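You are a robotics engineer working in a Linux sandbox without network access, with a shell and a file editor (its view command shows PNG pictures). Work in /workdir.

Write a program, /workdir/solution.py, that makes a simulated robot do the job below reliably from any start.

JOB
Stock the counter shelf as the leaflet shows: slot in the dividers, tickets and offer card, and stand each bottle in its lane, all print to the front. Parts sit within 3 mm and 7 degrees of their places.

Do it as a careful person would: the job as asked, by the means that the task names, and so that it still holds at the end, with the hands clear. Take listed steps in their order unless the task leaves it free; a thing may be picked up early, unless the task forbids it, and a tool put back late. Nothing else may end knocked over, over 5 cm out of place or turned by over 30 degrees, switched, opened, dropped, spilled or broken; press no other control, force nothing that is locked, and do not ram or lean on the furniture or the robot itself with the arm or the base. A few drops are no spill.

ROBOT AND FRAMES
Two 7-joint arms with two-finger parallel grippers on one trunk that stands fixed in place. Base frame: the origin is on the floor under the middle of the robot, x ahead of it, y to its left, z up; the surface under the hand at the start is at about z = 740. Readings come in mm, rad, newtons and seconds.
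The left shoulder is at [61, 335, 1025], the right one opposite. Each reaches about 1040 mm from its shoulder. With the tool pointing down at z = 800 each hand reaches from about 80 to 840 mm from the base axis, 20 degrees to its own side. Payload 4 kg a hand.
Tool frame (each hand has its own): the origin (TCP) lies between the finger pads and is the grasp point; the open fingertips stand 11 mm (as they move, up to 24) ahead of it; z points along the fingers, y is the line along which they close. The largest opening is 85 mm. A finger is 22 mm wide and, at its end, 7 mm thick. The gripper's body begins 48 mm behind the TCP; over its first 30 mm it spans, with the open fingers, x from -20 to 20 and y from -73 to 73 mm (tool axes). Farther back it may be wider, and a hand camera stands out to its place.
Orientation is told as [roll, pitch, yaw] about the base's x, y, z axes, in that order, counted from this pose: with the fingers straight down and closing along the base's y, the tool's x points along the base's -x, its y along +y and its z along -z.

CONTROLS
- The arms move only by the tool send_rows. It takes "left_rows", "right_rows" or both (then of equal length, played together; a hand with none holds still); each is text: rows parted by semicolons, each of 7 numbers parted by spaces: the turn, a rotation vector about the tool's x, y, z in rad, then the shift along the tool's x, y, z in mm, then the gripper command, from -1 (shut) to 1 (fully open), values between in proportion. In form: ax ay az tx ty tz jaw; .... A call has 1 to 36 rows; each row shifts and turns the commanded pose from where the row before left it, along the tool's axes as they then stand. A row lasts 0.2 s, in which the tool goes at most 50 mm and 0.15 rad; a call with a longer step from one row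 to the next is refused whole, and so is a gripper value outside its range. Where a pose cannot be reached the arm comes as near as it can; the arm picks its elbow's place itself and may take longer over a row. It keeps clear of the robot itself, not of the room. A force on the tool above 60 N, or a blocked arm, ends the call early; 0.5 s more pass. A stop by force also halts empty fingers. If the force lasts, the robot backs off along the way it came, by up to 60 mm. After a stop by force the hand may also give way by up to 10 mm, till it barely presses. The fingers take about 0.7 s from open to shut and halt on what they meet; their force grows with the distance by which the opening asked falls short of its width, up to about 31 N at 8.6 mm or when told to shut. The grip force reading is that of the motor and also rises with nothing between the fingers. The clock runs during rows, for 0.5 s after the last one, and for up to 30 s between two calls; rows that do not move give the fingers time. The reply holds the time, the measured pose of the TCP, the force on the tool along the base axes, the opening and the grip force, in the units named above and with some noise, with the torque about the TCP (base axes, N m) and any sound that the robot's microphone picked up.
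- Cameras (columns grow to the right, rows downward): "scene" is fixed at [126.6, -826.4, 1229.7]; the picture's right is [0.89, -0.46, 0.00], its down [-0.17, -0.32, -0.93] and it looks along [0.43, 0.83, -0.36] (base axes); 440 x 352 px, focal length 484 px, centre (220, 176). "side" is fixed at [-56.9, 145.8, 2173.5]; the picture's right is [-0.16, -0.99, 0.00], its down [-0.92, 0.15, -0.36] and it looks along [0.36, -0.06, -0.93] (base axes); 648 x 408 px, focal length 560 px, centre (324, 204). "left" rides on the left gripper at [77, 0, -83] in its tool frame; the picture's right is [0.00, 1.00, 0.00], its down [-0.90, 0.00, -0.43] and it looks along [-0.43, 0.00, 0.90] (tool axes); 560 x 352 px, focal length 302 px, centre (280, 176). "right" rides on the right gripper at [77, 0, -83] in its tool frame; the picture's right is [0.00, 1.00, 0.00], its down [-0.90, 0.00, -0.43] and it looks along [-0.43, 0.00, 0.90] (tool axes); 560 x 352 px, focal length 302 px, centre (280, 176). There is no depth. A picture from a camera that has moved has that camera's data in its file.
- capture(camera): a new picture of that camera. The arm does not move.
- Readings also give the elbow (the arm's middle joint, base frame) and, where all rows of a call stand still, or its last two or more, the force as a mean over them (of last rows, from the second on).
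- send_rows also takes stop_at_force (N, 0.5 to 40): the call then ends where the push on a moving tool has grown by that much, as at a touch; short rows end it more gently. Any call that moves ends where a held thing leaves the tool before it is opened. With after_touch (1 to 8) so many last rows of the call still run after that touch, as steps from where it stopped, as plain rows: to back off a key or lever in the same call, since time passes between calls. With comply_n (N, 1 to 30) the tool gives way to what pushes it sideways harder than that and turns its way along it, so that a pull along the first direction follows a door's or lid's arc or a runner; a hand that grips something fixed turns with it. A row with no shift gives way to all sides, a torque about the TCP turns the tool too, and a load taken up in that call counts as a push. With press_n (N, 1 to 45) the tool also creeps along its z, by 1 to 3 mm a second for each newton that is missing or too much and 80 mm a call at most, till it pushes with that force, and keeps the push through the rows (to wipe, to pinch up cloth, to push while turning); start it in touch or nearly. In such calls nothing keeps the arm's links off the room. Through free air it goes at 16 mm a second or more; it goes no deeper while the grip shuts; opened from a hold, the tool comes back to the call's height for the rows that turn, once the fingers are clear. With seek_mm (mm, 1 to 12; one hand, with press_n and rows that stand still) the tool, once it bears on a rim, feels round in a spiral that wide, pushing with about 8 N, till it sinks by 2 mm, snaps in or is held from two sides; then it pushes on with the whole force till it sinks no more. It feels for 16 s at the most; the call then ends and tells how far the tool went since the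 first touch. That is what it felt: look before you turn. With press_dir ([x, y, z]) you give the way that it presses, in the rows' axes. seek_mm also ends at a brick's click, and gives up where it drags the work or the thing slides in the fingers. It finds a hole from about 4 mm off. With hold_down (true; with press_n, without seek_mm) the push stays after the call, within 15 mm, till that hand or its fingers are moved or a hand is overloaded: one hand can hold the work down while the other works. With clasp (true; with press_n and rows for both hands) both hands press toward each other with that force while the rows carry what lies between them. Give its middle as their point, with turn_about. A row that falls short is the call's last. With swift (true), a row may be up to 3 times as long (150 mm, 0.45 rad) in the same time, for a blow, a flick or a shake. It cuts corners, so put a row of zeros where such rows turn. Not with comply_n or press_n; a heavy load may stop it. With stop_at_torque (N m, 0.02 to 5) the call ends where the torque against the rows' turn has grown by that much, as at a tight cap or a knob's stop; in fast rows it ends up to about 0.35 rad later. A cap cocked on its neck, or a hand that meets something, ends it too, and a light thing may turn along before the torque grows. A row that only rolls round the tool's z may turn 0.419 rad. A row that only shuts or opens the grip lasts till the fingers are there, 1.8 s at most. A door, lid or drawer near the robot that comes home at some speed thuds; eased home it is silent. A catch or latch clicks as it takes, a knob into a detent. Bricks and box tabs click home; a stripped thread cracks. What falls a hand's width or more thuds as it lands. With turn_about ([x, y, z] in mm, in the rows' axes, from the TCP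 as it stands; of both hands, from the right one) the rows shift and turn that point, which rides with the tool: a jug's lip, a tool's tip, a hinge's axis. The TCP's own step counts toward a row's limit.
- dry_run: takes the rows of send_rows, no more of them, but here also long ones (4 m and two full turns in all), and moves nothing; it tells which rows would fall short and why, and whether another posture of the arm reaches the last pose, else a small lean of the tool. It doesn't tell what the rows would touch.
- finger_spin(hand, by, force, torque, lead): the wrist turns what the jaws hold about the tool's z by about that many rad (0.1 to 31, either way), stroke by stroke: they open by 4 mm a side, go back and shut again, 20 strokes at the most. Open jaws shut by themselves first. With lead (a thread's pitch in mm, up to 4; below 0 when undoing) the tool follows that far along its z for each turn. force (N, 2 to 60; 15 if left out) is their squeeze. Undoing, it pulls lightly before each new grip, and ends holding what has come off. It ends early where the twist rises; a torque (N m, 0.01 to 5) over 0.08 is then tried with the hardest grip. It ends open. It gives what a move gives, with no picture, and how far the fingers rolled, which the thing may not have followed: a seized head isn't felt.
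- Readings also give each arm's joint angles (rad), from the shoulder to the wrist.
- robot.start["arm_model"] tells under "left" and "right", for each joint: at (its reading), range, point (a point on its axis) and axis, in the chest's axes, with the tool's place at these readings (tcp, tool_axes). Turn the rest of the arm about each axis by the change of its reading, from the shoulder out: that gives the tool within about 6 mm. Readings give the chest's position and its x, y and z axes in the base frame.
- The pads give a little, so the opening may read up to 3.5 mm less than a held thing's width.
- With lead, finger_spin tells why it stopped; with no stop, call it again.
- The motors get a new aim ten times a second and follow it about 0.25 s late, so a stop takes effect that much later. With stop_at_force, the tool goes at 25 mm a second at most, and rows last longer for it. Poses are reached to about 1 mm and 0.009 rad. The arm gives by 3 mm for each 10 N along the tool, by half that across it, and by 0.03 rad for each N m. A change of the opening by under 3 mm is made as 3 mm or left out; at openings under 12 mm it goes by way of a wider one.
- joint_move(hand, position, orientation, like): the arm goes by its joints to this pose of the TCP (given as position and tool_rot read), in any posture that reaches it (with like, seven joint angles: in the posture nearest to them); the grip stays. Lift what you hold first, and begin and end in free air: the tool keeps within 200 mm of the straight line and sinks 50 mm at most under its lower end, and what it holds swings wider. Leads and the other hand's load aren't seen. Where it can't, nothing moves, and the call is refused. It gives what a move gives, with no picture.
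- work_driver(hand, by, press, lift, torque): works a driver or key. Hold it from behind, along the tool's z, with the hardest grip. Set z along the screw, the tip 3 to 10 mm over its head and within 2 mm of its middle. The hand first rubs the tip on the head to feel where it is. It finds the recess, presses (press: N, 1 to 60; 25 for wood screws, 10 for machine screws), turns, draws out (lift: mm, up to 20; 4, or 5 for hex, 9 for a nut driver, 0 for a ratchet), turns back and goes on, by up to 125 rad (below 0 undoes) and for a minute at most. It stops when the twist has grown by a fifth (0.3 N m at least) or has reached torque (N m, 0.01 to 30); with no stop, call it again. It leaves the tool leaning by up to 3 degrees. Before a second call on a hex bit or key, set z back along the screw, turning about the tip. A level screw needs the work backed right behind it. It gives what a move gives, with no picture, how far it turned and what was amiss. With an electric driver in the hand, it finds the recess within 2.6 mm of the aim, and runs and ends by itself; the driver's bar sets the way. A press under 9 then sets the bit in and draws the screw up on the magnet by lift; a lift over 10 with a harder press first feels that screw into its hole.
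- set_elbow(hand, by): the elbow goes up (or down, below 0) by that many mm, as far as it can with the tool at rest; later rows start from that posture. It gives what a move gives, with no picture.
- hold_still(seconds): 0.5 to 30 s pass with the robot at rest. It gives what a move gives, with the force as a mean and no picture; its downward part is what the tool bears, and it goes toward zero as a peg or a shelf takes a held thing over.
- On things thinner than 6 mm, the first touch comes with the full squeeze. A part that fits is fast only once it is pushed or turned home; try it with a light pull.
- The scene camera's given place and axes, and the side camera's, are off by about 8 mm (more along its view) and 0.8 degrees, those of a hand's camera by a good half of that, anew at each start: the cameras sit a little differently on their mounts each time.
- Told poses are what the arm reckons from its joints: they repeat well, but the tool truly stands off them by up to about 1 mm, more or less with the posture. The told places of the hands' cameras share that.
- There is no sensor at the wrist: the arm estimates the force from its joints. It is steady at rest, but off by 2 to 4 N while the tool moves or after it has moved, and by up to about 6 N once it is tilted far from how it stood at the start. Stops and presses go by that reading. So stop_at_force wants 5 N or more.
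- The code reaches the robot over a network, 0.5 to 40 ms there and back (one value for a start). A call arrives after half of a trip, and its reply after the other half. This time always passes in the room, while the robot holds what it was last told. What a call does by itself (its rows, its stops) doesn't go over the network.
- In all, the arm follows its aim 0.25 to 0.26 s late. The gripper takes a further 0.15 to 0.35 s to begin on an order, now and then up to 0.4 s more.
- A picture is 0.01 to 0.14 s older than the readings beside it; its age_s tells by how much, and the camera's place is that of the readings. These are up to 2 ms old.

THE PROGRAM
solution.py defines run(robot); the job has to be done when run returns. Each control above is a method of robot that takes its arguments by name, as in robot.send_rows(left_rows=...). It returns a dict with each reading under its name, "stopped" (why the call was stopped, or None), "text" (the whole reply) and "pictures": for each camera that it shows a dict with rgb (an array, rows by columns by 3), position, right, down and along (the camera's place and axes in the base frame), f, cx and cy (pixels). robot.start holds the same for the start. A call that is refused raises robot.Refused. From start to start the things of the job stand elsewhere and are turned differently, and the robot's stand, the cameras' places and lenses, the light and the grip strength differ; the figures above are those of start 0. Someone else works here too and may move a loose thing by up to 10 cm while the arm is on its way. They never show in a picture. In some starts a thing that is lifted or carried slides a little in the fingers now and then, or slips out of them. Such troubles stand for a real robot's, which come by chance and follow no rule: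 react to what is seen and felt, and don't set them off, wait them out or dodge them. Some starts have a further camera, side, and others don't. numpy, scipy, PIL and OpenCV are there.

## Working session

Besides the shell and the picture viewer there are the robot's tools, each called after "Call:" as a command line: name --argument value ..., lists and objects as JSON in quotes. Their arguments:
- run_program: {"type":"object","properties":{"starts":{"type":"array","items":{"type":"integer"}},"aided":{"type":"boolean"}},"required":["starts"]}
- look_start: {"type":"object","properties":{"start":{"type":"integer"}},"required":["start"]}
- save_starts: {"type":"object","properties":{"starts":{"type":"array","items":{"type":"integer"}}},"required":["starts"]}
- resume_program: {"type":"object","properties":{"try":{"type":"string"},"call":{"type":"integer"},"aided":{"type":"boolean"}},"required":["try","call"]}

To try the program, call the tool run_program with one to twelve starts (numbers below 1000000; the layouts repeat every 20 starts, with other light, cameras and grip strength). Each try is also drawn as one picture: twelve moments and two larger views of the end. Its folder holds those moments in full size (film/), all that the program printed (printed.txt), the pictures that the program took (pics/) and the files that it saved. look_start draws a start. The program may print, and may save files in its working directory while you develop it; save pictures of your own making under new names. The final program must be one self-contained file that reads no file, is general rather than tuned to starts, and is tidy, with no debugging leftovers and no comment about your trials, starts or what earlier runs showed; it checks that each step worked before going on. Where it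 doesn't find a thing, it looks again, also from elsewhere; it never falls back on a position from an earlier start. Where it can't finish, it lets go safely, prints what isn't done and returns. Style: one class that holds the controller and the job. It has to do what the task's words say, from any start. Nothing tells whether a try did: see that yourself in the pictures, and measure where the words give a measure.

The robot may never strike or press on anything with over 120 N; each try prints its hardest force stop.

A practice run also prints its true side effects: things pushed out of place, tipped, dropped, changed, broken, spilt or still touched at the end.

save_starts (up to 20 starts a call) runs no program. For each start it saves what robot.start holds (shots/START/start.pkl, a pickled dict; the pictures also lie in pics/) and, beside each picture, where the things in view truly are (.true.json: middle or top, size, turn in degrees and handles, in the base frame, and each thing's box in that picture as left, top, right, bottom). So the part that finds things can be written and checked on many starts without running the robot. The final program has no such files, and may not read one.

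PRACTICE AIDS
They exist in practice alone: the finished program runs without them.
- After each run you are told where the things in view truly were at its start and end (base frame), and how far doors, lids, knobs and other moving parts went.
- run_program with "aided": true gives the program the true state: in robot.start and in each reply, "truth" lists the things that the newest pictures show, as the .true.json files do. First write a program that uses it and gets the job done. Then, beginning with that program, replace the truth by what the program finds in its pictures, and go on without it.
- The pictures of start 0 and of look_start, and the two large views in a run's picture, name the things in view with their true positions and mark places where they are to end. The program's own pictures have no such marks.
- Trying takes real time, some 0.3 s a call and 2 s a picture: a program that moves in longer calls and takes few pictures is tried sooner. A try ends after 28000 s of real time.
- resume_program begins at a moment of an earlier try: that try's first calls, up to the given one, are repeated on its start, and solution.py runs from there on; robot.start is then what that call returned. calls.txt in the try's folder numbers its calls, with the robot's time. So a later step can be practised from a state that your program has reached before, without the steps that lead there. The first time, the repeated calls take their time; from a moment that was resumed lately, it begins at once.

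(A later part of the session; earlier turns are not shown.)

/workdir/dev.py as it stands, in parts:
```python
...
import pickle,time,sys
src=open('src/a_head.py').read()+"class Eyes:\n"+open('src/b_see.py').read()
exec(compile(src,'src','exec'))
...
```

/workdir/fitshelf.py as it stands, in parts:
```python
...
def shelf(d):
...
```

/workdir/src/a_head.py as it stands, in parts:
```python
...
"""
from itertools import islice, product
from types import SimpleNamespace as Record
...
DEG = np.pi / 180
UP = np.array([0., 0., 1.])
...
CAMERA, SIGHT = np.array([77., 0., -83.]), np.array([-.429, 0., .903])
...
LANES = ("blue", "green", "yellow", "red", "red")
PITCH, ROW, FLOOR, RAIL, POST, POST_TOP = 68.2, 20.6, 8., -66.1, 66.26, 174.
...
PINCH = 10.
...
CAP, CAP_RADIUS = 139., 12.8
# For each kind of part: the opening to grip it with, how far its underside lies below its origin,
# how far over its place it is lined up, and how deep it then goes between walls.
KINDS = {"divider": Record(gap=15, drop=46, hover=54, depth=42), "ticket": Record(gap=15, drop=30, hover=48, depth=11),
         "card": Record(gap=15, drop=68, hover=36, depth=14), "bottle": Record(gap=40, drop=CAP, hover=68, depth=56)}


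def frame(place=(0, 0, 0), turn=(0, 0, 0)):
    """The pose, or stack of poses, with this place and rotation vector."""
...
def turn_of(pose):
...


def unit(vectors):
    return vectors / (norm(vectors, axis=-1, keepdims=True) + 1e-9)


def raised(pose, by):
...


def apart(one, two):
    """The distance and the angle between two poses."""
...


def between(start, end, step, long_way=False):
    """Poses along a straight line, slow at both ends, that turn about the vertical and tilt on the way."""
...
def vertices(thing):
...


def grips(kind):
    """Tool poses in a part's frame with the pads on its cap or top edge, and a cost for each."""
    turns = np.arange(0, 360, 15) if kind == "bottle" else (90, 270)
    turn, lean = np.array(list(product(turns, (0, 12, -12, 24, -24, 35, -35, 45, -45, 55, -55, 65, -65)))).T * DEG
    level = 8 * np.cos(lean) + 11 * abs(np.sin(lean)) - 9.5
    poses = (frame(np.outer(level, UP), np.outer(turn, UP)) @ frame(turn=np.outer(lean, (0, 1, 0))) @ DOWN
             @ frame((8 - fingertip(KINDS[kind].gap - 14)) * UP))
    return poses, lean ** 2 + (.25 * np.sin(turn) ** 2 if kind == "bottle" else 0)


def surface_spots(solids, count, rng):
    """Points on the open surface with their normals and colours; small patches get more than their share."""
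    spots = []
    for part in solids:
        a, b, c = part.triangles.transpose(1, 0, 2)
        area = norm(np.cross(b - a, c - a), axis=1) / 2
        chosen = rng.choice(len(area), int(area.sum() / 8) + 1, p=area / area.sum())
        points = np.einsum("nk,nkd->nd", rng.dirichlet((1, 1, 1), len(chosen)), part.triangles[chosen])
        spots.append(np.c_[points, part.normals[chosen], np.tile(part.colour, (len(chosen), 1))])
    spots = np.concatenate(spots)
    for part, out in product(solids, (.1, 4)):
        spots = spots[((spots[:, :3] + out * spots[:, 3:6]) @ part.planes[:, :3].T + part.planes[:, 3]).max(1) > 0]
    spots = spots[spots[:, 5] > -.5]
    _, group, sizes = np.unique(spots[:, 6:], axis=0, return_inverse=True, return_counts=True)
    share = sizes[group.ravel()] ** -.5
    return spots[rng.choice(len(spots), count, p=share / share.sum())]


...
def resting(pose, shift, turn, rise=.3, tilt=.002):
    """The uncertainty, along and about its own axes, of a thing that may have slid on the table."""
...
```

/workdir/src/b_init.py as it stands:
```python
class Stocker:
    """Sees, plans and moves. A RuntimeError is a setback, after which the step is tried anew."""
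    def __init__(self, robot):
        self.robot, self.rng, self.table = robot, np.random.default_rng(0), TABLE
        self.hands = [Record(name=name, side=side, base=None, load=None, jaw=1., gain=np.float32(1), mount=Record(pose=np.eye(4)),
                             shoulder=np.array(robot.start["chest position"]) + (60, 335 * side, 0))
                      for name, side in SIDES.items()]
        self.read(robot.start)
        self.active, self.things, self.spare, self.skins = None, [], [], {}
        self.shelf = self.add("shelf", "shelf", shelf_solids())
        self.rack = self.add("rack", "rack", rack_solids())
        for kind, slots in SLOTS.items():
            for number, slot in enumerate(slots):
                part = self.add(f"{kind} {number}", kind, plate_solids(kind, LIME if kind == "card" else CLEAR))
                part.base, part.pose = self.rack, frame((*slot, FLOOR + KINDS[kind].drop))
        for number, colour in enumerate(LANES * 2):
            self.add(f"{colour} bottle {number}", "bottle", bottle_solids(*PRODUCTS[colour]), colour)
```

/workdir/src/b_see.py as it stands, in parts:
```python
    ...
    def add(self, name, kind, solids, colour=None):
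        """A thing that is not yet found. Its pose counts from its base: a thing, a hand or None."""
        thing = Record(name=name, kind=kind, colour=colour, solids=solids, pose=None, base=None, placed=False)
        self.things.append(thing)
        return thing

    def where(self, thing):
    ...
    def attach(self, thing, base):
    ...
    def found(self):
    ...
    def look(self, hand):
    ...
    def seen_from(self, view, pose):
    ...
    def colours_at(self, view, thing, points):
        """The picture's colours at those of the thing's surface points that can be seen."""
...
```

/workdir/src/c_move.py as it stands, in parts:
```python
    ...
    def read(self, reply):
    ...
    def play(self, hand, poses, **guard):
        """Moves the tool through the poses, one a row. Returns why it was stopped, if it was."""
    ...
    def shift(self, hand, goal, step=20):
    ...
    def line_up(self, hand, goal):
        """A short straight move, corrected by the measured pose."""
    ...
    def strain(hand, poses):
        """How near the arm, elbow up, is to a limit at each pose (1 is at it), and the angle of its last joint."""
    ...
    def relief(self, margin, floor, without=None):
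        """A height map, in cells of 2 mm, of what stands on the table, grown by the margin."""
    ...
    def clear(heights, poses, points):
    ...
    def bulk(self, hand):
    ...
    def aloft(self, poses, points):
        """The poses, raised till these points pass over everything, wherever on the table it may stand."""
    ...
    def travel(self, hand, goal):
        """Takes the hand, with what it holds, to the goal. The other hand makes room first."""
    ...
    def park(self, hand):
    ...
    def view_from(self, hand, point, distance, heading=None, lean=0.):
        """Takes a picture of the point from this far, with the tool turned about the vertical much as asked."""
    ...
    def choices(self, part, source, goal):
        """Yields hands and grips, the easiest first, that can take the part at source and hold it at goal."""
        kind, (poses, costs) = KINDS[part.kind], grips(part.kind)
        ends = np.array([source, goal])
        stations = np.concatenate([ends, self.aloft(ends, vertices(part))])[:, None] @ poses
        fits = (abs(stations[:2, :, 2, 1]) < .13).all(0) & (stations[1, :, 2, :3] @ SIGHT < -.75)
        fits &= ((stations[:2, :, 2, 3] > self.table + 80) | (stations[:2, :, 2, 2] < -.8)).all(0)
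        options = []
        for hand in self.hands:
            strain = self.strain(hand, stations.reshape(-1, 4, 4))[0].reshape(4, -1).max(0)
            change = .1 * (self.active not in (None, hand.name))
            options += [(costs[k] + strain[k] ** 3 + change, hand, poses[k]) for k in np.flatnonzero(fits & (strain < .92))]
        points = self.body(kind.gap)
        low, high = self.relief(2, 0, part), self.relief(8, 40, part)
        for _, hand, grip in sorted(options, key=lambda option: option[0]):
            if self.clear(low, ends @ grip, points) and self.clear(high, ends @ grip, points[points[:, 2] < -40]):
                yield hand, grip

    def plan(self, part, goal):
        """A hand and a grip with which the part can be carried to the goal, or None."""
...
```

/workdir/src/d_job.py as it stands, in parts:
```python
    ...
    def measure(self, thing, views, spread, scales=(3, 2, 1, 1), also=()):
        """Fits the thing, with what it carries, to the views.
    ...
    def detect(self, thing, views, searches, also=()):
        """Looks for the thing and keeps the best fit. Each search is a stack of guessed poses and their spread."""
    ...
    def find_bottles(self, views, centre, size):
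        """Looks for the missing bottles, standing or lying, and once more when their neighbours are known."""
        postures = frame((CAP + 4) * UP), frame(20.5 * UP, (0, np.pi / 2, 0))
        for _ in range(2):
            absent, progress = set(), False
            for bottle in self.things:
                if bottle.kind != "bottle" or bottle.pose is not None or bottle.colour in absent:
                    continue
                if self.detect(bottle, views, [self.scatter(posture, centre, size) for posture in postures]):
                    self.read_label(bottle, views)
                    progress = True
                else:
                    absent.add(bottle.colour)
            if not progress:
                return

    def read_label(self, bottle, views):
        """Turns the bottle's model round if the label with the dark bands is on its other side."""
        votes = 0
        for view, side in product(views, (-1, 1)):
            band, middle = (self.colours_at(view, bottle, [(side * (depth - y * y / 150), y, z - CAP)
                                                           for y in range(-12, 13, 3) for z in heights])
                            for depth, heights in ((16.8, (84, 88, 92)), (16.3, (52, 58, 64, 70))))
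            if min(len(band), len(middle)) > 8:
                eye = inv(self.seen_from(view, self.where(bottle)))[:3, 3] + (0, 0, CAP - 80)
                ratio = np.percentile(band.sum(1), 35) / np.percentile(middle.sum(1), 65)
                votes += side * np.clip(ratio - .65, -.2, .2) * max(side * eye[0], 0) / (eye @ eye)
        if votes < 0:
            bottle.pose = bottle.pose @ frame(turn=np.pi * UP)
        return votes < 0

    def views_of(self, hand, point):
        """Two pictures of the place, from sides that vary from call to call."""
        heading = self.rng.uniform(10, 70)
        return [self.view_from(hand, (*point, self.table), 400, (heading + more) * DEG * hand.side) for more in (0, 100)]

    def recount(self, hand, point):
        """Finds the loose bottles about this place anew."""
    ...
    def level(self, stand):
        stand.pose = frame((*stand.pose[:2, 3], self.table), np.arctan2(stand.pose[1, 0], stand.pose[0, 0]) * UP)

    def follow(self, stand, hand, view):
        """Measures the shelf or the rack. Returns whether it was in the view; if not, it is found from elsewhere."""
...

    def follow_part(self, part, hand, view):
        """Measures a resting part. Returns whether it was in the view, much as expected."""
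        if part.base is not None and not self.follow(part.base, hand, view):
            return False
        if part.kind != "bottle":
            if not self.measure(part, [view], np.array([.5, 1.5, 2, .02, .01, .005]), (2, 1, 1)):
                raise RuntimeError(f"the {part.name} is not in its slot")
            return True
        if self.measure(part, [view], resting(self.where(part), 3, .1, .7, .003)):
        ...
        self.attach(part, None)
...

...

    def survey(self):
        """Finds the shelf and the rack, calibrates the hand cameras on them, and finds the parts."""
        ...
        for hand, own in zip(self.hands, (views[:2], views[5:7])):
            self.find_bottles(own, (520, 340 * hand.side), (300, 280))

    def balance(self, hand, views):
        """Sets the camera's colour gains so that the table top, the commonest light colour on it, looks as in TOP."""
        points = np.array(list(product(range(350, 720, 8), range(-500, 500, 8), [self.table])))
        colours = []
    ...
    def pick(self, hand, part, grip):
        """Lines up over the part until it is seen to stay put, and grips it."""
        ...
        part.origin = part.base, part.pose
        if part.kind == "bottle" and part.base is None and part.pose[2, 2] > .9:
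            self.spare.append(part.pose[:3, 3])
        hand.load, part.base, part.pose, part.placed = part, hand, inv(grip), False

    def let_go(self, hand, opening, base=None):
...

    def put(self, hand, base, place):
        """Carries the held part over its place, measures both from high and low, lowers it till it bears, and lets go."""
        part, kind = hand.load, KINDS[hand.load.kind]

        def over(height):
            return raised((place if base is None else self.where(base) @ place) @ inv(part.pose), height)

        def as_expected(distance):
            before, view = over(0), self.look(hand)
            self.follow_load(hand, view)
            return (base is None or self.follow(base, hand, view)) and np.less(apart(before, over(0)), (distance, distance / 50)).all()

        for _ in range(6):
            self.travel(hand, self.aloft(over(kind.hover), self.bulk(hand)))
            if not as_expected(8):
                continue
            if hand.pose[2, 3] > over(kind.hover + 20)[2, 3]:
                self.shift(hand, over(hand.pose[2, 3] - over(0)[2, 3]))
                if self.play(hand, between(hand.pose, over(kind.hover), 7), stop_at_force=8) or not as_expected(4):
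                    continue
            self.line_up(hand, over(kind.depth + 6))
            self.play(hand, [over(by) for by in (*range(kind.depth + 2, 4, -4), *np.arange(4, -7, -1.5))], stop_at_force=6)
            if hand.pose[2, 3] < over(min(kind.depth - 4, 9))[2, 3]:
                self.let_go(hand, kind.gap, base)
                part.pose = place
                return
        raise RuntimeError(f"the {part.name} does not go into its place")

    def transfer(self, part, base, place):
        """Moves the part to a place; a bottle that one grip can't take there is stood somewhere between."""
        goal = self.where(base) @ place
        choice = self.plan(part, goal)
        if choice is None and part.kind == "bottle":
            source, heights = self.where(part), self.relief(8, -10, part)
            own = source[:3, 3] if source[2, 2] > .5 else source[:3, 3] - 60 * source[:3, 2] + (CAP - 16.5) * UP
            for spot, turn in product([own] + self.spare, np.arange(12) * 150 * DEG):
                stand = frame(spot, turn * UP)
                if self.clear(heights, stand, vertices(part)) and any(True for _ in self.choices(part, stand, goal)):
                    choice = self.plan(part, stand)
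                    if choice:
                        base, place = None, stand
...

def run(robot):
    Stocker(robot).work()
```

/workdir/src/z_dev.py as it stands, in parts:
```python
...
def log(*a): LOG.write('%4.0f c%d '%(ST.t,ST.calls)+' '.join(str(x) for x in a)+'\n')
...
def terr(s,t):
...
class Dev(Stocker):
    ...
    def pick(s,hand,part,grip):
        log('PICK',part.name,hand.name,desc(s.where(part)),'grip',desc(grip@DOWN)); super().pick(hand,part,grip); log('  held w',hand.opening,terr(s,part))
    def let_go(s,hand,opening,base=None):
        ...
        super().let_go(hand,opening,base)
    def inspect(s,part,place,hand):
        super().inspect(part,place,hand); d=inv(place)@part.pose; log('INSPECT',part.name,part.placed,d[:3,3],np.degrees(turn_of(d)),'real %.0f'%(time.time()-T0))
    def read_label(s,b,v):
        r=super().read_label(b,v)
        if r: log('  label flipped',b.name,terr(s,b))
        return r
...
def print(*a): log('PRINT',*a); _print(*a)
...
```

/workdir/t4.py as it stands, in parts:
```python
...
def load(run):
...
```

```bash
cd /workdir && python - <<'E'
def sub(path,a,b,count=1):
    s=open(path).read(); assert a in s,(path,a); open(path,'w').write(s.replace(a,b,count))
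p='src/a_head.py'
sub(p,'''# how far over its place it is lined up, and how deep it then goes between walls.
KINDS = {"divider": Record(gap=15, drop=46, hover=54, depth=42), "ticket": Record(gap=15, drop=30, hover=48, depth=11),
         "card": Record(gap=15, drop=68, hover=36, depth=14), "bottle": Record(gap=40, drop=CAP, hover=68, depth=56)}
''','''# how far over its place it is lined up, how deep it then goes between walls, and how early it may bear.
KINDS = {"divider": Record(gap=15, drop=46, hover=54, depth=42, slack=6),
         "ticket": Record(gap=15, drop=30, hover=48, depth=11, slack=4),
         "card": Record(gap=15, drop=68, hover=36, depth=14, slack=6),
         "bottle": Record(gap=40, drop=CAP, hover=68, depth=56, slack=9)}
''')
sub(p,'55, -55, 65, -65)','55, -55, 65, -65, 75, -75)')
sub(p,'''def unit(''','''def yaw_of(pose):
    return np.arctan2(-pose[0, 1], pose[1, 1])


def unit(''')
sub(p,'''def surface_spots(''','''def blind(poses):
    """Whether the hand's camera looks too level at these tool poses to see what lies under the hand."""
    return poses[..., 2, :3] @ SIGHT > -.72


def surface_spots(''')
sub('src/b_see.py','base=None, placed=False)','base=None, placed=False, proof=0.)')
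sub('src/b_init.py','self.active, self.things, self.spare, self.skins = None, [], [], {}','self.active, self.things, self.skins = None, [], {}')
p='src/c_move.py'
sub(p,'''        fits = (abs(stations[:2, :, 2, 1]) < .13).all(0) & (stations[1, :, 2, :3] @ SIGHT < -.75)
        fits &= ((stations[:2, :, 2, 3] > self.table + 80) | (stations[:2, :, 2, 2] < -.8)).all(0)
''','''        level, steep = abs(stations[:2, :, 2, 1]) < .13, stations[:2, :, 2, 2] < -.8
        fits = (level & (steep | (stations[:2, :, 2, 3] > self.table + 80))).all(0)
        costs = costs + .3 * blind(stations[:2]).sum(0)
''')
p='src/d_job.py'
s=open(p).read()
a=s.index('    def read_label('); b=s.index('    def views_of(')
s=s[:a]+'''    def read_label(self, bottle, views):
        """Adds up the proof that the label with the dark bands is where the model has it; else turns the model round."""
        for view, side in product(views, (-1, 1)):
            eye = inv(self.seen_from(view, self.where(bottle)))[:3, 3] + (0, 0, CAP - 80)
            facing = side * eye[0] / norm(eye) - .27
            if facing > 0:
                band, middle = (self.colours_at(view, bottle, [(side * (depth - y * y / 150), y, z - CAP)
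                                                               for y in range(-12, 13, 3) for z in heights]).sum(1)
                                for depth, heights in ((16.8, (84, 88, 92)), (16.3, (52, 58, 64, 70))))
                if min(len(band), len(middle)) > 16:
                    ratio = np.percentile(band, 30) / np.percentile(middle, 65)
                    bottle.proof += side * np.clip(ratio - .72, -.2, .2) * facing * 300 / norm(eye)
        if bottle.proof < 0:
            bottle.pose, bottle.proof = bottle.pose @ frame(turn=np.pi * UP), -bottle.proof
            return False
        return True

'''+s[b:]
s=s.replace('''                    self.read_label(bottle, views)
                    progress = True''','''                    bottle.proof, progress = 0, True
                    self.read_label(bottle, views)''')
s=s.replace('np.arctan2(stand.pose[1, 0], stand.pose[0, 0]) * UP','yaw_of(stand.pose) * UP')
a=s.index('    def follow_part('); b=s.index('    def survey(')
s=s[:a]+'''    def locate(self, part, view, spread):
        """Measures a part that may have come some way out of the pose where it is thought to be."""
        steps = self.rng.normal(size=(20000, 6)) * spread * 3
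        return (self.measure(part, [view], spread)
                or self.detect(part, [view], [(self.where(part) @ frame(steps[:, :3], steps[:, 3:]), spread)]))

    def follow_part(self, part, hand, view):
        """Measures a resting part. Returns whether it was in the view, much as expected."""
        if part.base is not None and not self.follow(part.base, hand, view):
            return False
        if part.kind != "bottle":
            face_on = abs(unit(self.seen_from(view, self.where(part))[:3, 3]) @ self.seen_from(view, self.where(part))[:3, 0]) > .25
            if not self.locate(part, view, np.array([.5, 1.5, 2.5, .08, .02, .005] if face_on else [.5, .3, .5, .005, .01, .005])):
                raise RuntimeError(f"the {part.name} is not in its slot")
            return True
        if self.measure(part, [view], resting(self.where(part), 3, .1, .7, .003)):
            return self.read_label(part, [view])
        self.attach(part, None)
        self.recount(hand, part.pose[:2, 3])
        return False

    def follow_load(self, hand, view):
        """Measures how the part sits in the fingers. A flat part is seen edge on, so only a clear slip counts."""
        part, before = hand.load, hand.load.pose
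        if not self.locate(part, view, np.array([1.5, 1.5, 3, .03, .03, .1] if part.kind == "bottle" else [.4, .3, 2.5, .04, .003, .003])):
            raise RuntimeError(f"the {part.name} is not seen in the hand")
        if part.kind != "bottle" and np.less(apart(before, part.pose), (2, 2 * DEG)).all():
            part.pose = before

    def face(self, hand, part, turn=0.):
        """A picture of a standing part from before or behind it, whichever suits the arm, or else turned by more."""
        pose = self.where(part)
        heading = ((yaw_of(pose) * hand.side + np.pi / 4) % np.pi - np.pi / 4 + turn) * hand.side
        short = (60 if part.kind == "bottle" else 20) * np.array([np.cos(heading), np.sin(heading), 0])
        return self.view_from(hand, pose[:3, 3] - short - KINDS[part.kind].drop / 2 * UP, 220, heading)

'''+s[b:]
s=s.replace('''            self.find_bottles(own, (520, 340 * hand.side), (300, 280))
''','''            self.find_bottles(own, (520, 340 * hand.side), (300, 280))
        for bottle in self.found():
            if bottle.kind == "bottle":
                self.read_label(bottle, views[2:5] + views[7:])
''')
s=s.replace('''        if part.kind == "bottle" and part.base is None and part.pose[2, 2] > .9:
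            self.spare.append(part.pose[:3, 3])
''','')
a=s.index('    def put('); b=s.index('def run(')
s=s[:a]+'''    def put(self, hand, base, place):
        """Carries the held part over its place, measures both from high and low, lowers it till it bears, and lets go."""
        part, kind = hand.load, KINDS[hand.load.kind]
        asides = [(0, 0, 0), (0, 1.6, 0), (0, -1.6, 0), (1.2, 0, 0), (-1.2, 0, 0), (0, 3.2, 0), (0, -3.2, 0)]

        def over(height):
            return raised((place if base is None else self.where(base) @ place) @ frame(asides[0]) @ inv(part.pose), height)

        def as_expected(view, distance):
            before = over(0)
            self.follow_load(hand, view)
            seen = base is None or blind(hand.pose) or self.follow(base, hand, view)
            return seen and np.less(apart(before, over(0)), (distance, distance / 50)).all()

        for _ in range(len(asides)):
            if blind(over(0)):
                as_expected(self.view_from(hand, over(-kind.drop)[:3, 3], 300), 8)
            self.travel(hand, self.aloft(over(kind.hover), self.bulk(hand)))
            if not as_expected(self.look(hand), 8):
                continue
            if hand.pose[2, 3] > over(kind.hover + 20)[2, 3]:
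                self.shift(hand, over(hand.pose[2, 3] - over(0)[2, 3]))
                if self.play(hand, between(hand.pose, over(kind.hover), 7), stop_at_force=8) or not as_expected(self.look(hand), 4):
                    continue
            self.line_up(hand, over(kind.depth + 6))
            self.play(hand, [over(by) for by in (*range(kind.depth + 2, 4, -4), *np.arange(4, -7, -1.5))], stop_at_force=6)
            if hand.pose[2, 3] < over(kind.slack)[2, 3]:
                self.let_go(hand, kind.gap, base)
                part.pose = place
                return
            asides.append(asides.pop(0))
        raise RuntimeError(f"the {part.name} does not go into its place")

    def stopovers(self, part, place):
        """Yields free places on the shelf, facing either way, from which the bottle can be taken on to its place."""
        heights = self.relief(2, 0, part)
        spots = [frame((x, lane * PITCH, FLOOR + CAP), turn * UP) for x, lane, turn in product((ROW, -ROW), range(-2, 3), (np.pi, 0))]
        for spot in sorted(spots, key=lambda spot: (spot[0, 0] > 0, apart(spot, place)[0])):
            if (self.clear(heights, raised(self.shelf.pose @ spot, 60), vertices(part))
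                    and any(True for _ in self.choices(part, self.shelf.pose @ spot, self.shelf.pose @ place))):
                yield spot

    def moves(self, step):
        """Yields a part for the step, where to put it, and by which hand and grip. Parts near the shelf go first."""
        parts = [part for part in self.found() if (part.kind, part.colour) == (step.kind, step.colour) and not part.placed]
        parts.sort(key=lambda part: norm(self.where(part)[:2, 3] - self.shelf.pose[:2, 3]))
        for part in parts:
            for place in chain([step.place], self.stopovers(part, step.place) if part.kind == "bottle" else ()):
                choice = self.plan(part, self.shelf.pose @ place)
                if choice:
                    yield part, place, *choice

    def inspect(self, step, hand):
        """Looks at a part on the shelf and notes whether it sits well within its tolerance."""
        part = step.part
        for _ in range(3):
            if part.base is not self.shelf or self.follow_part(part, hand, self.face(hand, part)):
                break
        if part.pose is not None and norm(self.where(part)[:3, 3] - (self.shelf.pose @ step.place)[:3, 3]) < 20:
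            self.attach(part, self.shelf)
            middle = frame((PINCH - KINDS[part.kind].drop) / 2 * UP)
            part.placed = np.less(apart(part.pose @ middle, step.place @ middle), (2.2, 4.5 * DEG)).all()
        else:
            part.placed = False

    def advance(self, step, attempt):
        """Moves one part toward the step's place, or looks for what is lacking to do so."""
        move = next(self.moves(step), None)
        if move is None and step.kind != "bottle":
            raise RuntimeError(f"no grip takes a {step.kind} to its place")
        if move is None:
            hand = self.hands[attempt % 2]
            return self.recount(hand, self.shelf.pose[:2, 3] + (-40, (340 - 40 * attempt) * hand.side))
        part, place, hand, grip = move
        if part.kind == "bottle" and part.proof < .04 and attempt < 4:
            self.follow_part(part, hand, self.face(hand, part, attempt * np.pi))
            return None
        self.pick(hand, part, grip)
        self.put(hand, self.shelf, place)
        step.part, step.hand = part, hand
        return self.inspect(step, hand)

    def stock(self, step):
        for attempt in range(8):
            if step.part is not None and step.part.placed:
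                return
            step.part = None
            try:
                self.advance(step, attempt)
            except RuntimeError as setback:
                print("Setback:", setback)
                if any(hand.load for hand in self.hands):
                    raise
        raise RuntimeError(f"the {step.kind} is not in its place")

    @staticmethod
    def leaflet():
        """The steps in their order. The lying bottles lead each row, as standing ones would be in the hand's way."""
        def step(kind, colour, x, y, floor=FLOOR, turn=0.):
            return Record(kind=kind, colour=colour, place=frame((x, y, floor + KINDS[kind].drop), turn * UP), part=None, hand=None)

        return ([step("divider", None, 0, (1.5 - k) * PITCH, turn=np.pi / 2) for k in range(4)]
                + [step("ticket", LANES[k], RAIL, (2 - k) * PITCH) for k in range(5)]
                + [step("bottle", LANES[k], x, (2 - k) * PITCH) for x in (ROW, -ROW) for k in (4, 3, 0, 1, 2)]
                + [step("card", None, POST, 0, 160)])

    def work(self):
        self.active = "right"
        self.survey()
        for step in self.leaflet():
            self.stock(step)
        for hand in self.hands:
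            self.park(hand)


'''+s[b:]
open(p,'w').write(s)
sub('src/a_head.py','import islice, product','import chain, islice, product')
p='src/z_dev.py'
sub(p,'''    def inspect(s,part,place,hand):
        super().inspect(part,place,hand); d=inv(place)@part.pose; log('INSPECT',part.name,part.placed,d[:3,3],np.degrees(turn_of(d)),'real %.0f'%(time.time()-T0))
''','''    def inspect(s,step,hand):
        super().inspect(step,hand); part=step.part; d=inv(s.shelf.pose@step.place)@s.where(part) if part.pose is not None else np.eye(4); log('INSPECT',part.name,part.placed,d[:3,3],np.degrees(turn_of(d)),terr(s,part),'real %.0f'%(time.time()-T0))
''')
sub(p,'''        if r: log('  label flipped',b.name,terr(s,b))''','''        if not r: log('  label flipped',b.name,'%.2f'%b.proof,terr(s,b))''')
sub(p,'''log('PICK',part.name,hand.name,''','''log('PICK',part.name,hand.name,'%.2f'%part.proof,''')
E
cat > t10.py <<'E'
"offline plan of the whole job from saved survey states"
from rp import *
from sv import survey
import os
def state(run):
    f=f'tmp/state_{run}.pkl'
    if not os.path.exists(f):
        e=survey(run,False); pickle.dump([(t.name,t.colour,t.pose,t.proof) for t in e.things],open(f,'wb'))
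    class R: start=pickle.load(open('shots/11/start.pkl','rb')); Refused=KeyError
    e=Stocker(R())
    for t,(n,c,p,pr) in zip(e.things,pickle.load(open(f,'rb'))): t.name,t.colour,t.pose,t.proof=n,c,p,pr
    return e
if __name__=='__main__':
  for run in sys.argv[1:]:
    e=state(run); o=[]; t0=time.time()
    for step in e.leaflet():
        for k in range(3):
            m=next(e.moves(step),None)
            if m is None: o.append('NONE-'+step.kind+str(step.colour)); break
            part,place,hand,grip=m; e.active=hand.name
            ends=np.array([e.where(part),e.shelf.pose@place]); st=e.strain(hand,np.concatenate([ends,e.aloft(ends,vertices(part))])@grip)[0].max()
            o.append('%s%s%d%s/%d%s'%(part.kind[0] if part.kind!='bottle' else part.colour[0].upper(),hand.name[0],round(np.degrees(np.arccos(-grip[2,2]))),'b' if blind(ends[1]@grip) else '',st*10,'' if place is step.place else '>'))
            part.base,part.pose=e.shelf,place
            if place is step.place: part.placed=True; break
    print(run[-2:],'%.0fs'%(time.time()-t0),' '.join(o),'proof',np.round(sorted(t.proof for t in e.found() if t.kind=='bottle')[:3],2))
E
export OMP_NUM_THREADS=1 OPENBLAS_NUM_THREADS=1; python t10.py 009_start2{0,1,2,3,4} > tmp/o1 2>&1 & python t10.py 009_start2{5,6,7,8,9} 008_start11 > tmp/o2 2>&1; wait; cat tmp/o1 tmp/o2
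```

```text
20 1s dr0/4 dr0/6 dl0/7 dl0/7 tr12/4 tr12/5 tr12/7 tl12/6 tl0/6 Rr55b/6> Rl0/5 Rl65b/9> Rl0/7 Br12/3 Gr12/3 Yr12/5 Rr65b/4> Rl0/7 NONE-bottlered Br12/3 NONE-bottlegreen Yr24/6 cl12/3 proof [0.01 0.03 0.08]
21 0s dl12/2 dl24/4 dl24/2 dl24/4 tl12/1 tl0/3 tl12/2 tl12/4 tr0/1 Rl55b/6 Rl55b/5 Bl24/6 Gr35/4 Yr24/6 Rr55b/7 Rl55b/5 Br24/8 Gr24/5 Yr24/3 cr35/6 proof [0.02 0.03 0.04]
22 0s dl0/3 dl12/5 dl12/4 dl12/7 tl12/2 tl0/1 tl12/1 tl12/3 tr0/2 Rr55b/7 Rl55b/5 Br35/4 Gr24/6 Yr24/6 Rr55b/7 Rl55b/5 Br24/6 NONE-bottlegreen Yr24/2 cl24/6 proof [0.02 0.03 0.06]
23 0s dl0/1 dr12/5 dr12/6 dr12/7 tr0/4 tr12/2 tr0/2 tr0/3 tr12/0 Rl55b/8 Rl55b/7 Br24/3 Gr12/4 Yr12/3 Rl65/4 Rl55b/6 Br12/5 Gr12/3 Yr12/2 cr12/5 proof [0.03 0.05 0.05]
24 0s dl0/1 dl12/5 dr12/3 dr0/5 tl0/1 tl0/0 tl0/1 tl0/2 tl0/4 Rr65b/4 Rr55b/5 Bl24/4 Gr24/4 Yr12/5 Rl75b/8 Rr65b/4 Br24/7 Gr24/3 Yr12/4 cl12/5 proof [0.04 0.06 0.1 ]
25 0s dl12/3 dr12/3 dr12/4 dr12/4 tr0/5 tr0/4 tr0/3 tr12/0 tr12/1 Rr55b/7 Rr55b/6 Br24/4 Gr24/3 Yr12/3 Rl65/5 Rl55b/5 Br12/6 Gr12/4 Yr12/2 cr12/4 proof [0.   0.04 0.06]
26 0s dl12/2 dl12/5 dl12/6 dr12/7 tl12/4 tl0/2 tl12/4 tl12/4 tr0/3 Rl55b/6 Rl55b/7 Br35/6 Gr35/6 Yr12/8> Yl24/4 Rr55b/5 Rl55b/5 Br24/8 NONE-bottlegreen Yr24/6> Yl12/9 cl35/7 proof [0.   0.01 0.03]
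27 0s dl0/1 dr12/5 dr0/5 dr0/6 tl0/2 tl0/0 tl0/2 tl0/2 tl12/3 Rr55b/5 Rl55b/6 Bl24/6 Gr24/5 Yr12/7 Rr65b/5 Rl55b/5 Br24/6 Gr24/4 Yr12/6 cl12/5 proof [0.   0.03 0.08]
28 0s dl0/3 dr12/3 dr0/5 dr0/6 tl12/1 tl0/0 tl0/3 tr0/1 tr12/0 Rl55b/5 Rr55b/4 Br24/6 Gr24/3 Yr12/4 Rl65/6 Rl55b/5 Br24/4 Gr24/2 Yr12/3 cr12/6 proof [0.04 0.05 0.06]
29 0s dl12/4 dl24/4 dl12/6 dl24/5 tl12/3 tl12/3 tl12/4 tr12/2 tr0/2 Rl55b/5 Rl55b/8 Bl35/4 Gr35/4 Yr35/7 Rr55b/6 Rl55b/4 Br45/7 NONE-bottlegreen Yr35/5 cr35/7 proof [0.01 0.02 0.03]
11 0s dl0/0 dr12/4 dr0/5 dr12/5 tr0/6 tr0/3 tr0/1 tr0/2 tr12/0 Rr55b/5 Rl55b/6 Br24/5 Gr24/3 Yr12/4 Rl65/6 Rl55b/6 Br12/7 Gr12/5 Yr12/3 cr12/5 proof [0.   0.05 0.05]
```

```bash
cd /workdir && ls && wc -l src/*.py && cat build.py && cat src/a_head.py src/b_init.py
```

```text
base.py
build.py
dev.py
e1.py
e2.py
e3.py
e4.py
fitbottle.py
fitrack.py
fitshelf.py
kin.py
mont.py
pics
rp.py
runs
sfm.py
shots
solution.py
src
src_old008
start0
sv.py
t1.py
t10.py
t2.py
t3.py
t4.py
t5.py
t6.py
t7.py
t8.py
t9.py
tmp
truth.py
vis.py
  268 src/a_head.py
   19 src/b_init.py
  215 src/b_see.py
  181 src/c_move.py
  338 src/d_job.py
    7 src/x_shots.py
   71 src/z_dev.py
 1099 total
import sys
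parts=['a_head','b_init','b_see','c_move','d_job']+([] if 'final' in sys.argv else ['z_dev'])
s=''.join(open(f'src/{p}.py').read() for p in parts)
for a in sys.argv[1:]:
    if a!='final': s+=open(f'src/x_{a}.py').read()
open('solution.py','w').write(s)
compile(s,'solution.py','exec')
"""Stocks the counter shelf: dividers, tickets, two rows of bottles and the offer card.

Every thing is a model of coloured convex solids. It is found in the hand cameras' pictures by
its colours and measured by its edges: before it is gripped, in the hand, and in its place.
Lengths are in mm, angles in rad and poses are 4 x 4 matrices. A thing's own x points to its
back, y to its left as seen from the front, and z up; a part's origin is where it is gripped.
"""
from itertools import chain, islice, product
from types import SimpleNamespace as Record

import cv2
import numpy as np
from numpy.linalg import inv, norm
from scipy.ndimage import gaussian_filter1d
from scipy.optimize import linear_sum_assignment
from scipy.spatial import ConvexHull
from scipy.spatial.transform import Rotation

DEG = np.pi / 180
UP = np.array([0., 0., 1.])
TABLE = 740.
SIDES = {"left": 1, "right": -1}
DOWN = np.diag([-1., 1., -1., 1.])
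UPPER_ARM, FOREARM, WRIST = 420.8, 314.4, 309.5
CAMERA, SIGHT = np.array([77., 0., -83.]), np.array([-.429, 0., .903])

# Colours of faces that look up, in a picture balanced on the table top.
TOP, SLATE, WHITE, GREY, BLACK = (190, 180, 160), (84, 93, 105), (230, 228, 222), (150, 150, 148), (35, 35, 35)
WOOD, GROOVE, CLEAR, LABEL, LIME = (122, 100, 76), (70, 57, 42), (200, 209, 213), (195, 207, 210), (195, 200, 60)
# Body, cap and label band of each product; its ticket has the body's colour.
PRODUCTS = {"blue": ((50, 78, 142), (222, 162, 52), (55, 60, 85)),
            "green": ((54, 128, 65), WHITE, (62, 78, 45)),
            "yellow": ((200, 167, 38), (64, 134, 94), (122, 96, 55)),
            "red": ((205, 82, 52), WHITE, (58, 85, 93))}

# The leaflet's plan, from left to right, and the shelf's measures.
LANES = ("blue", "green", "yellow", "red", "red")
PITCH, ROW, FLOOR, RAIL, POST, POST_TOP = 68.2, 20.6, 8., -66.1, 66.26, 174.
# Thickness, width and height of the flat parts, and their slots (x, y) in the rack.
PLATES = {"divider": (3.15, 84.3, 56.), "ticket": (2.4, 55.5, 40.), "card": (2.2, 94.5, 78.)}
SLOTS = {"divider": ((-38.1, 139.2), (0, 139.2), (-38.1, 37.2), (0, 37.2)),
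         "ticket": ((-38.1, -65), (0, -65), (-38.1, -145.1), (0, -145.1), (38.1, -105)),
         "card": ((38.1, 88.3),)}
PINCH = 10.
# Height, half depth and half width of the bottle's body; the cap's middle and radius.
PROFILE = np.array([(0, 14.8, 26), (3, 16.4, 27.8), (25, 16.3, 27.7), (65, 15.6, 26.3), (100, 16.7, 27.3),
                    (112, 15.8, 25.9), (120, 15.3, 23.8), (124.5, 14.6, 19), (128, 12.6, 13.5)])
CAP, CAP_RADIUS = 139., 12.8
# For each kind of part: the opening to grip it with, how far its underside lies below its origin,
# how far over its place it is lined up, how deep it then goes between walls, and how early it may bear.
KINDS = {"divider": Record(gap=15, drop=46, hover=54, depth=42, slack=6),
         "ticket": Record(gap=15, drop=30, hover=48, depth=11, slack=4),
         "card": Record(gap=15, drop=68, hover=36, depth=14, slack=6),
         "bottle": Record(gap=40, drop=CAP, hover=68, depth=56, slack=9)}


def frame(place=(0, 0, 0), turn=(0, 0, 0)):
    """The pose, or stack of poses, with this place and rotation vector."""
    place, turn = np.broadcast_arrays(np.asarray(place, float), np.asarray(turn, float))
    pose = np.zeros(place.shape[:-1] + (4, 4))
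    pose[..., :3, :3] = Rotation.from_rotvec(turn.reshape(-1, 3).copy()).as_matrix().reshape(place.shape + (3,))
    pose[..., :3, 3], pose[..., 3, 3] = place, 1
    return pose


def apply(pose, points):
    return points @ np.swapaxes(pose[..., :3, :3], -1, -2) + pose[..., None, :3, 3]


def turn_of(pose):
    return Rotation.from_matrix(pose[:3, :3]).as_rotvec()


def yaw_of(pose):
    return np.arctan2(-pose[0, 1], pose[1, 1])


def unit(vectors):
    return vectors / (norm(vectors, axis=-1, keepdims=True) + 1e-9)


def raised(pose, by):
    return frame(by * UP) @ pose


def apart(one, two):
    """The distance and the angle between two poses."""
    return norm(one[:3, 3] - two[:3, 3]), norm(turn_of(inv(one) @ two))


def between(start, end, step, long_way=False):
    """Poses along a straight line, slow at both ends, that turn about the vertical and tilt on the way."""
    quaternion = Rotation.from_matrix(end[:3, :3] @ start[:3, :3].T).as_quat(canonical=True)
    spin = 2 * np.arctan2(*quaternion[2:])
    tilt = turn_of(frame(turn=-spin * UP) @ end @ inv(start))
    if long_way and abs(spin) > 1e-3:
        spin -= 2 * np.pi * np.sign(spin)
    shift = end[:3, 3] - start[:3, 3]
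    count = int(np.ceil(1.5 * max(norm(shift), 320 * np.hypot(spin, norm(tilt))) / step + 1e-6))
    progress = np.arange(1, count + 1)[:, None] / count
    progress = progress ** 2 * (3 - 2 * progress)
    poses = frame(turn=progress * spin * UP) @ frame(turn=progress * tilt) @ start
    poses[:, :3, 3] = start[:3, 3] + progress * shift
    return poses


def solid(points, colour):
    """The convex hull of the points: its planes, and its edges with the two faces beside each."""
    points = np.array(points, float)
    hull = ConvexHull(points)
    planes, face = np.unique(hull.equations.round(5), axis=0, return_inverse=True)
    face = face.ravel()
    edges = np.array([(*np.delete(corners, k), face[i], face[other]) for i, corners in enumerate(hull.simplices)
                      for k, other in enumerate(hull.neighbors[i]) if face[i] < face[other]])
    sharp = (planes[edges[:, 2], :3] * planes[edges[:, 3], :3]).sum(1) < .6
    return Record(points=points, planes=planes, edges=edges[:, :2], faces=edges[:, 2:], sharp=sharp, colour=colour,
                  triangles=points[hull.simplices], normals=hull.equations[:, :3])


def box(xs, ys, zs, colour):
    return solid(list(product(xs, ys, zs)), colour)


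def holder(x, y, heights, width, length, mouth, inner):
    """A white holder with a slot along y; the measures are half measures."""
    along, slot = (y - length, y + length), (x - 1.28, x + 1.28)
    solids = [box(slot, (y - inner, y + inner), (heights[0], heights[0] + 2), BLACK)]
    for side in (-1, 1):
        solids += [box((x + side * mouth, x + side * width), along, heights, WHITE),
                   box((x + side * 1.28, x + side * mouth), along, (heights[0], heights[1] - 1.2), GREY),
                   box(slot, (y + side * inner, y + side * length), heights, WHITE)]
    return solids


def shelf_solids():
    solids = [box((-73.8, 73.8), (-172.8, 172.8), (0, FLOOR), SLATE),
              box((-46.3, -42.65), (-169.15, 169.15), (FLOOR, 25.7), SLATE),
              box((42.65, 46.3), (-169.15, 169.15), (FLOOR, 49.7), SLATE),
              box((62.8, 69.8), (-11.8, 11.8), (FLOOR, 156.8), SLATE),
              *holder(POST, 0, (156.8, POST_TOP), 5.6, 52.4, 2.9, 48.6)]
    for lane in range(-2, 3):
        solids += holder(RAIL, lane * PITCH, (FLOOR, 18.7), 4.46, 32, 2.53, 30.1)
    for side in (-1, 1):
        solids.append(box((-46.3, 46.3), (side * 169.15, side * 172.8), (FLOOR, 49.7), SLATE))
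        for y in (np.arange(4) - 1.5) * PITCH:
            rib = y + side * 2.9, y + side * 4.5
            solids += [box((-42.65, -38.15), rib, (FLOOR, 25.9), SLATE), box((38.15, 42.65), rib, (FLOOR, 39.8), SLATE)]
    return solids


def rack_solids():
    solids = [box((-54.3, 50.2), (-191.2, 191.2), (0, FLOOR), WOOD)]
    for kind, width, length, top in (("divider", 5.2, 46.6, 20.5), ("ticket", 4.4, 32.5, 20.5), ("card", 4.4, 52.1, 31.5)):
        for x, y in SLOTS[kind]:
            along, slot = (y - length, y + length), PLATES[kind][0] / 2 + 1.4
            solids += [box((x + side * slot, x + side * width), along, (FLOOR, top), WOOD) for side in (-1, 1)]
            solids.append(box((x - slot, x + slot), along, (FLOOR, top - 1.5), GROOVE))
    return solids


def plate_solids(kind, colour):
    """A divider with its round corners, or a ticket or card with the panel printed on its front."""
    thickness, width, height = PLATES[kind]
    radius = 4 if kind == "divider" else 0
    bends = {(radius * (1 - np.cos(a)), radius * (1 - np.sin(a))) for a in (0, np.pi / 4, np.pi / 2)}
    solids = [solid([(x * thickness / 2, y * (width / 2 - dy), PINCH - height / 2 + z * (height / 2 - dz))
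                     for x, y, z in product((-1, 1), repeat=3) for dy, dz in bends], colour)]
    if kind != "divider":
        half, top, bottom, ink = (25, 3, 28, (205, 203, 198)) if kind == "ticket" else (44, 3, 22, (75, 145, 65))
        solids.append(box((-thickness / 2 - .15, 0), (-half, half), (PINCH - bottom, PINCH - top), ink))
    return solids


def bottle_solids(body, cap, band):
    """The two halves of the waisted body, the cap, the plain back label and the banded front label."""
    def rings(heights, angles, swell=0.):
        depth, width = (np.interp(heights, PROFILE[:, 0], PROFILE[:, k]) + swell for k in (1, 2))
        x, y = (np.sign(wave) * abs(wave) ** .73 for wave in (np.cos(angles), np.sin(angles)))
        return [(d * a, w * b, z - CAP) for z, d, w in zip(heights, depth, width) for a, b in zip(x, y)]

    around, label = (np.arange(24) + .5) * 15 * DEG, np.linspace(-53, 53, 9) * DEG
    return [solid(rings(PROFILE[:4, 0], around), body), solid(rings(PROFILE[3:, 0], around), body),
            solid([(CAP_RADIUS * np.cos(a), CAP_RADIUS * np.sin(a), z) for a in around for z in (-11, 11.2)], cap),
            solid(rings((24.5, 65), label, .3), WHITE), solid(rings((65, 97.9), label, .3), WHITE),
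            *(solid(rings(heights, label + np.pi, .3), colour)
              for heights, colour in (((24.5, 35.4), band), ((35.4, 80.4), LABEL), ((80.4, 97.9), band)))]


def fingertip(opening):
    """How far the fingertips stand ahead of the TCP."""
    return np.sqrt(57.15 ** 2 - (opening / 2 - 4.9) ** 2) - 32


def hand_solids(opening):
    """The gripper with its camera, in the tool's frame."""
    half, tip = opening / 2, fingertip(opening)
    solids = [box((-38, 38), (-45, 45), (-78, -WRIST), BLACK), box((40, 104), (-25, 25), (-70, -125), BLACK)]
    for side, (width, section) in product((-1, 1), (
            (11, ((half, tip), (half + 7.5, tip), (half, tip - 38), (half + 14, tip - 38))),
            (14, ((half, tip - 38), (half + 15, tip - 38), (half + 31, tip - 60), (half, tip - 60))),
            (20, ((half - 2, tip - 50), (half + 16, tip - 50), (half + 31, tip - 62), (half / 3 + 58, -80), (5, -80))))):
        solids.append(solid([(x, side * y, z) for x in (-width, width) for y, z in section], BLACK))
    return solids


def skin(solids, spacing):
    """Points all over the solids' surfaces, for collision checks."""
    points = []
    for a, b, c in np.concatenate([part.triangles for part in solids]):
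        count = int(max(norm(b - a), norm(c - a), norm(c - b)) / spacing) + 1
        i, k = np.triu_indices(count + 1)
        points.append(a + (np.outer(i, b - a) + np.outer(count - k, c - a)) / count)
    points = np.concatenate([part.points for part in solids] + points)
    return points[np.unique((points * 1.4 / spacing).round(), axis=0, return_index=True)[1]]


def vertices(thing):
    return np.concatenate([part.points for part in thing.solids])


def grips(kind):
    """Tool poses in a part's frame with the pads on its cap or top edge, and a cost for each."""
    turns = np.arange(0, 360, 15) if kind == "bottle" else (90, 270)
    turn, lean = np.array(list(product(turns, (0, 12, -12, 24, -24, 35, -35, 45, -45, 55, -55, 65, -65, 75, -75)))).T * DEG
    level = 8 * np.cos(lean) + 11 * abs(np.sin(lean)) - 9.5
    poses = (frame(np.outer(level, UP), np.outer(turn, UP)) @ frame(turn=np.outer(lean, (0, 1, 0))) @ DOWN
             @ frame((8 - fingertip(KINDS[kind].gap - 14)) * UP))
    return poses, lean ** 2 + (.25 * np.sin(turn) ** 2 if kind == "bottle" else 0)


def blind(poses):
    """Whether the hand's camera looks too level at these tool poses to see what lies under the hand."""
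    return poses[..., 2, :3] @ SIGHT > -.72


def surface_spots(solids, count, rng):
    """Points on the open surface with their normals and colours; small patches get more than their share."""
    spots = []
    for part in solids:
        a, b, c = part.triangles.transpose(1, 0, 2)
        area = norm(np.cross(b - a, c - a), axis=1) / 2
        chosen = rng.choice(len(area), int(area.sum() / 8) + 1, p=area / area.sum())
        points = np.einsum("nk,nkd->nd", rng.dirichlet((1, 1, 1), len(chosen)), part.triangles[chosen])
        spots.append(np.c_[points, part.normals[chosen], np.tile(part.colour, (len(chosen), 1))])
    spots = np.concatenate(spots)
    for part, out in product(solids, (.1, 4)):
        spots = spots[((spots[:, :3] + out * spots[:, 3:6]) @ part.planes[:, :3].T + part.planes[:, 3]).max(1) > 0]
    spots = spots[spots[:, 5] > -.5]
    _, group, sizes = np.unique(spots[:, 6:], axis=0, return_inverse=True, return_counts=True)
    share = sizes[group.ravel()] ** -.5
    return spots[rng.choice(len(spots), count, p=share / share.sum())]


def likeness(rgb, colour):
    """From 0 to 1: how much each pixel looks like this colour, in light or in shade."""
    total = rgb.sum(-1, keepdims=True) + 15
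    tint = (np.array(colour, np.float32) + 5) / (sum(colour) + 15)
    off = (((rgb + 5) / total - tint) ** 2).sum(-1) / (.03 + .2 * norm(tint - 1 / 3)) ** 2
    return np.exp(-.5 * (off + (np.log(total[..., 0] / (.8 * sum(colour) + 15)) / .35) ** 2))


def resting(pose, shift, turn, rise=.3, tilt=.002):
    """The uncertainty, along and about its own axes, of a thing that may have slid on the table."""
    upright = abs(pose[2, :3])
    level = np.sqrt(1.0001 - upright ** 2)
    return np.r_[np.hypot(shift * level, rise * upright), np.hypot(turn * upright, tilt * level)]


class Stocker:
    """Sees, plans and moves. A RuntimeError is a setback, after which the step is tried anew."""

    def __init__(self, robot):
        self.robot, self.rng, self.table = robot, np.random.default_rng(0), TABLE
        self.hands = [Record(name=name, side=side, base=None, load=None, jaw=1., gain=np.float32(1), mount=Record(pose=np.eye(4)),
                             shoulder=np.array(robot.start["chest position"]) + (60, 335 * side, 0))
                      for name, side in SIDES.items()]
        self.read(robot.start)
        self.active, self.things, self.skins = None, [], {}
        self.shelf = self.add("shelf", "shelf", shelf_solids())
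        self.rack = self.add("rack", "rack", rack_solids())
        for kind, slots in SLOTS.items():
            for number, slot in enumerate(slots):
                part = self.add(f"{kind} {number}", kind, plate_solids(kind, LIME if kind == "card" else CLEAR))
                part.base, part.pose = self.rack, frame((*slot, FLOOR + KINDS[kind].drop))
        for number, colour in enumerate(LANES * 2):
            self.add(f"{colour} bottle {number}", "bottle", bottle_solids(*PRODUCTS[colour]), colour)
```

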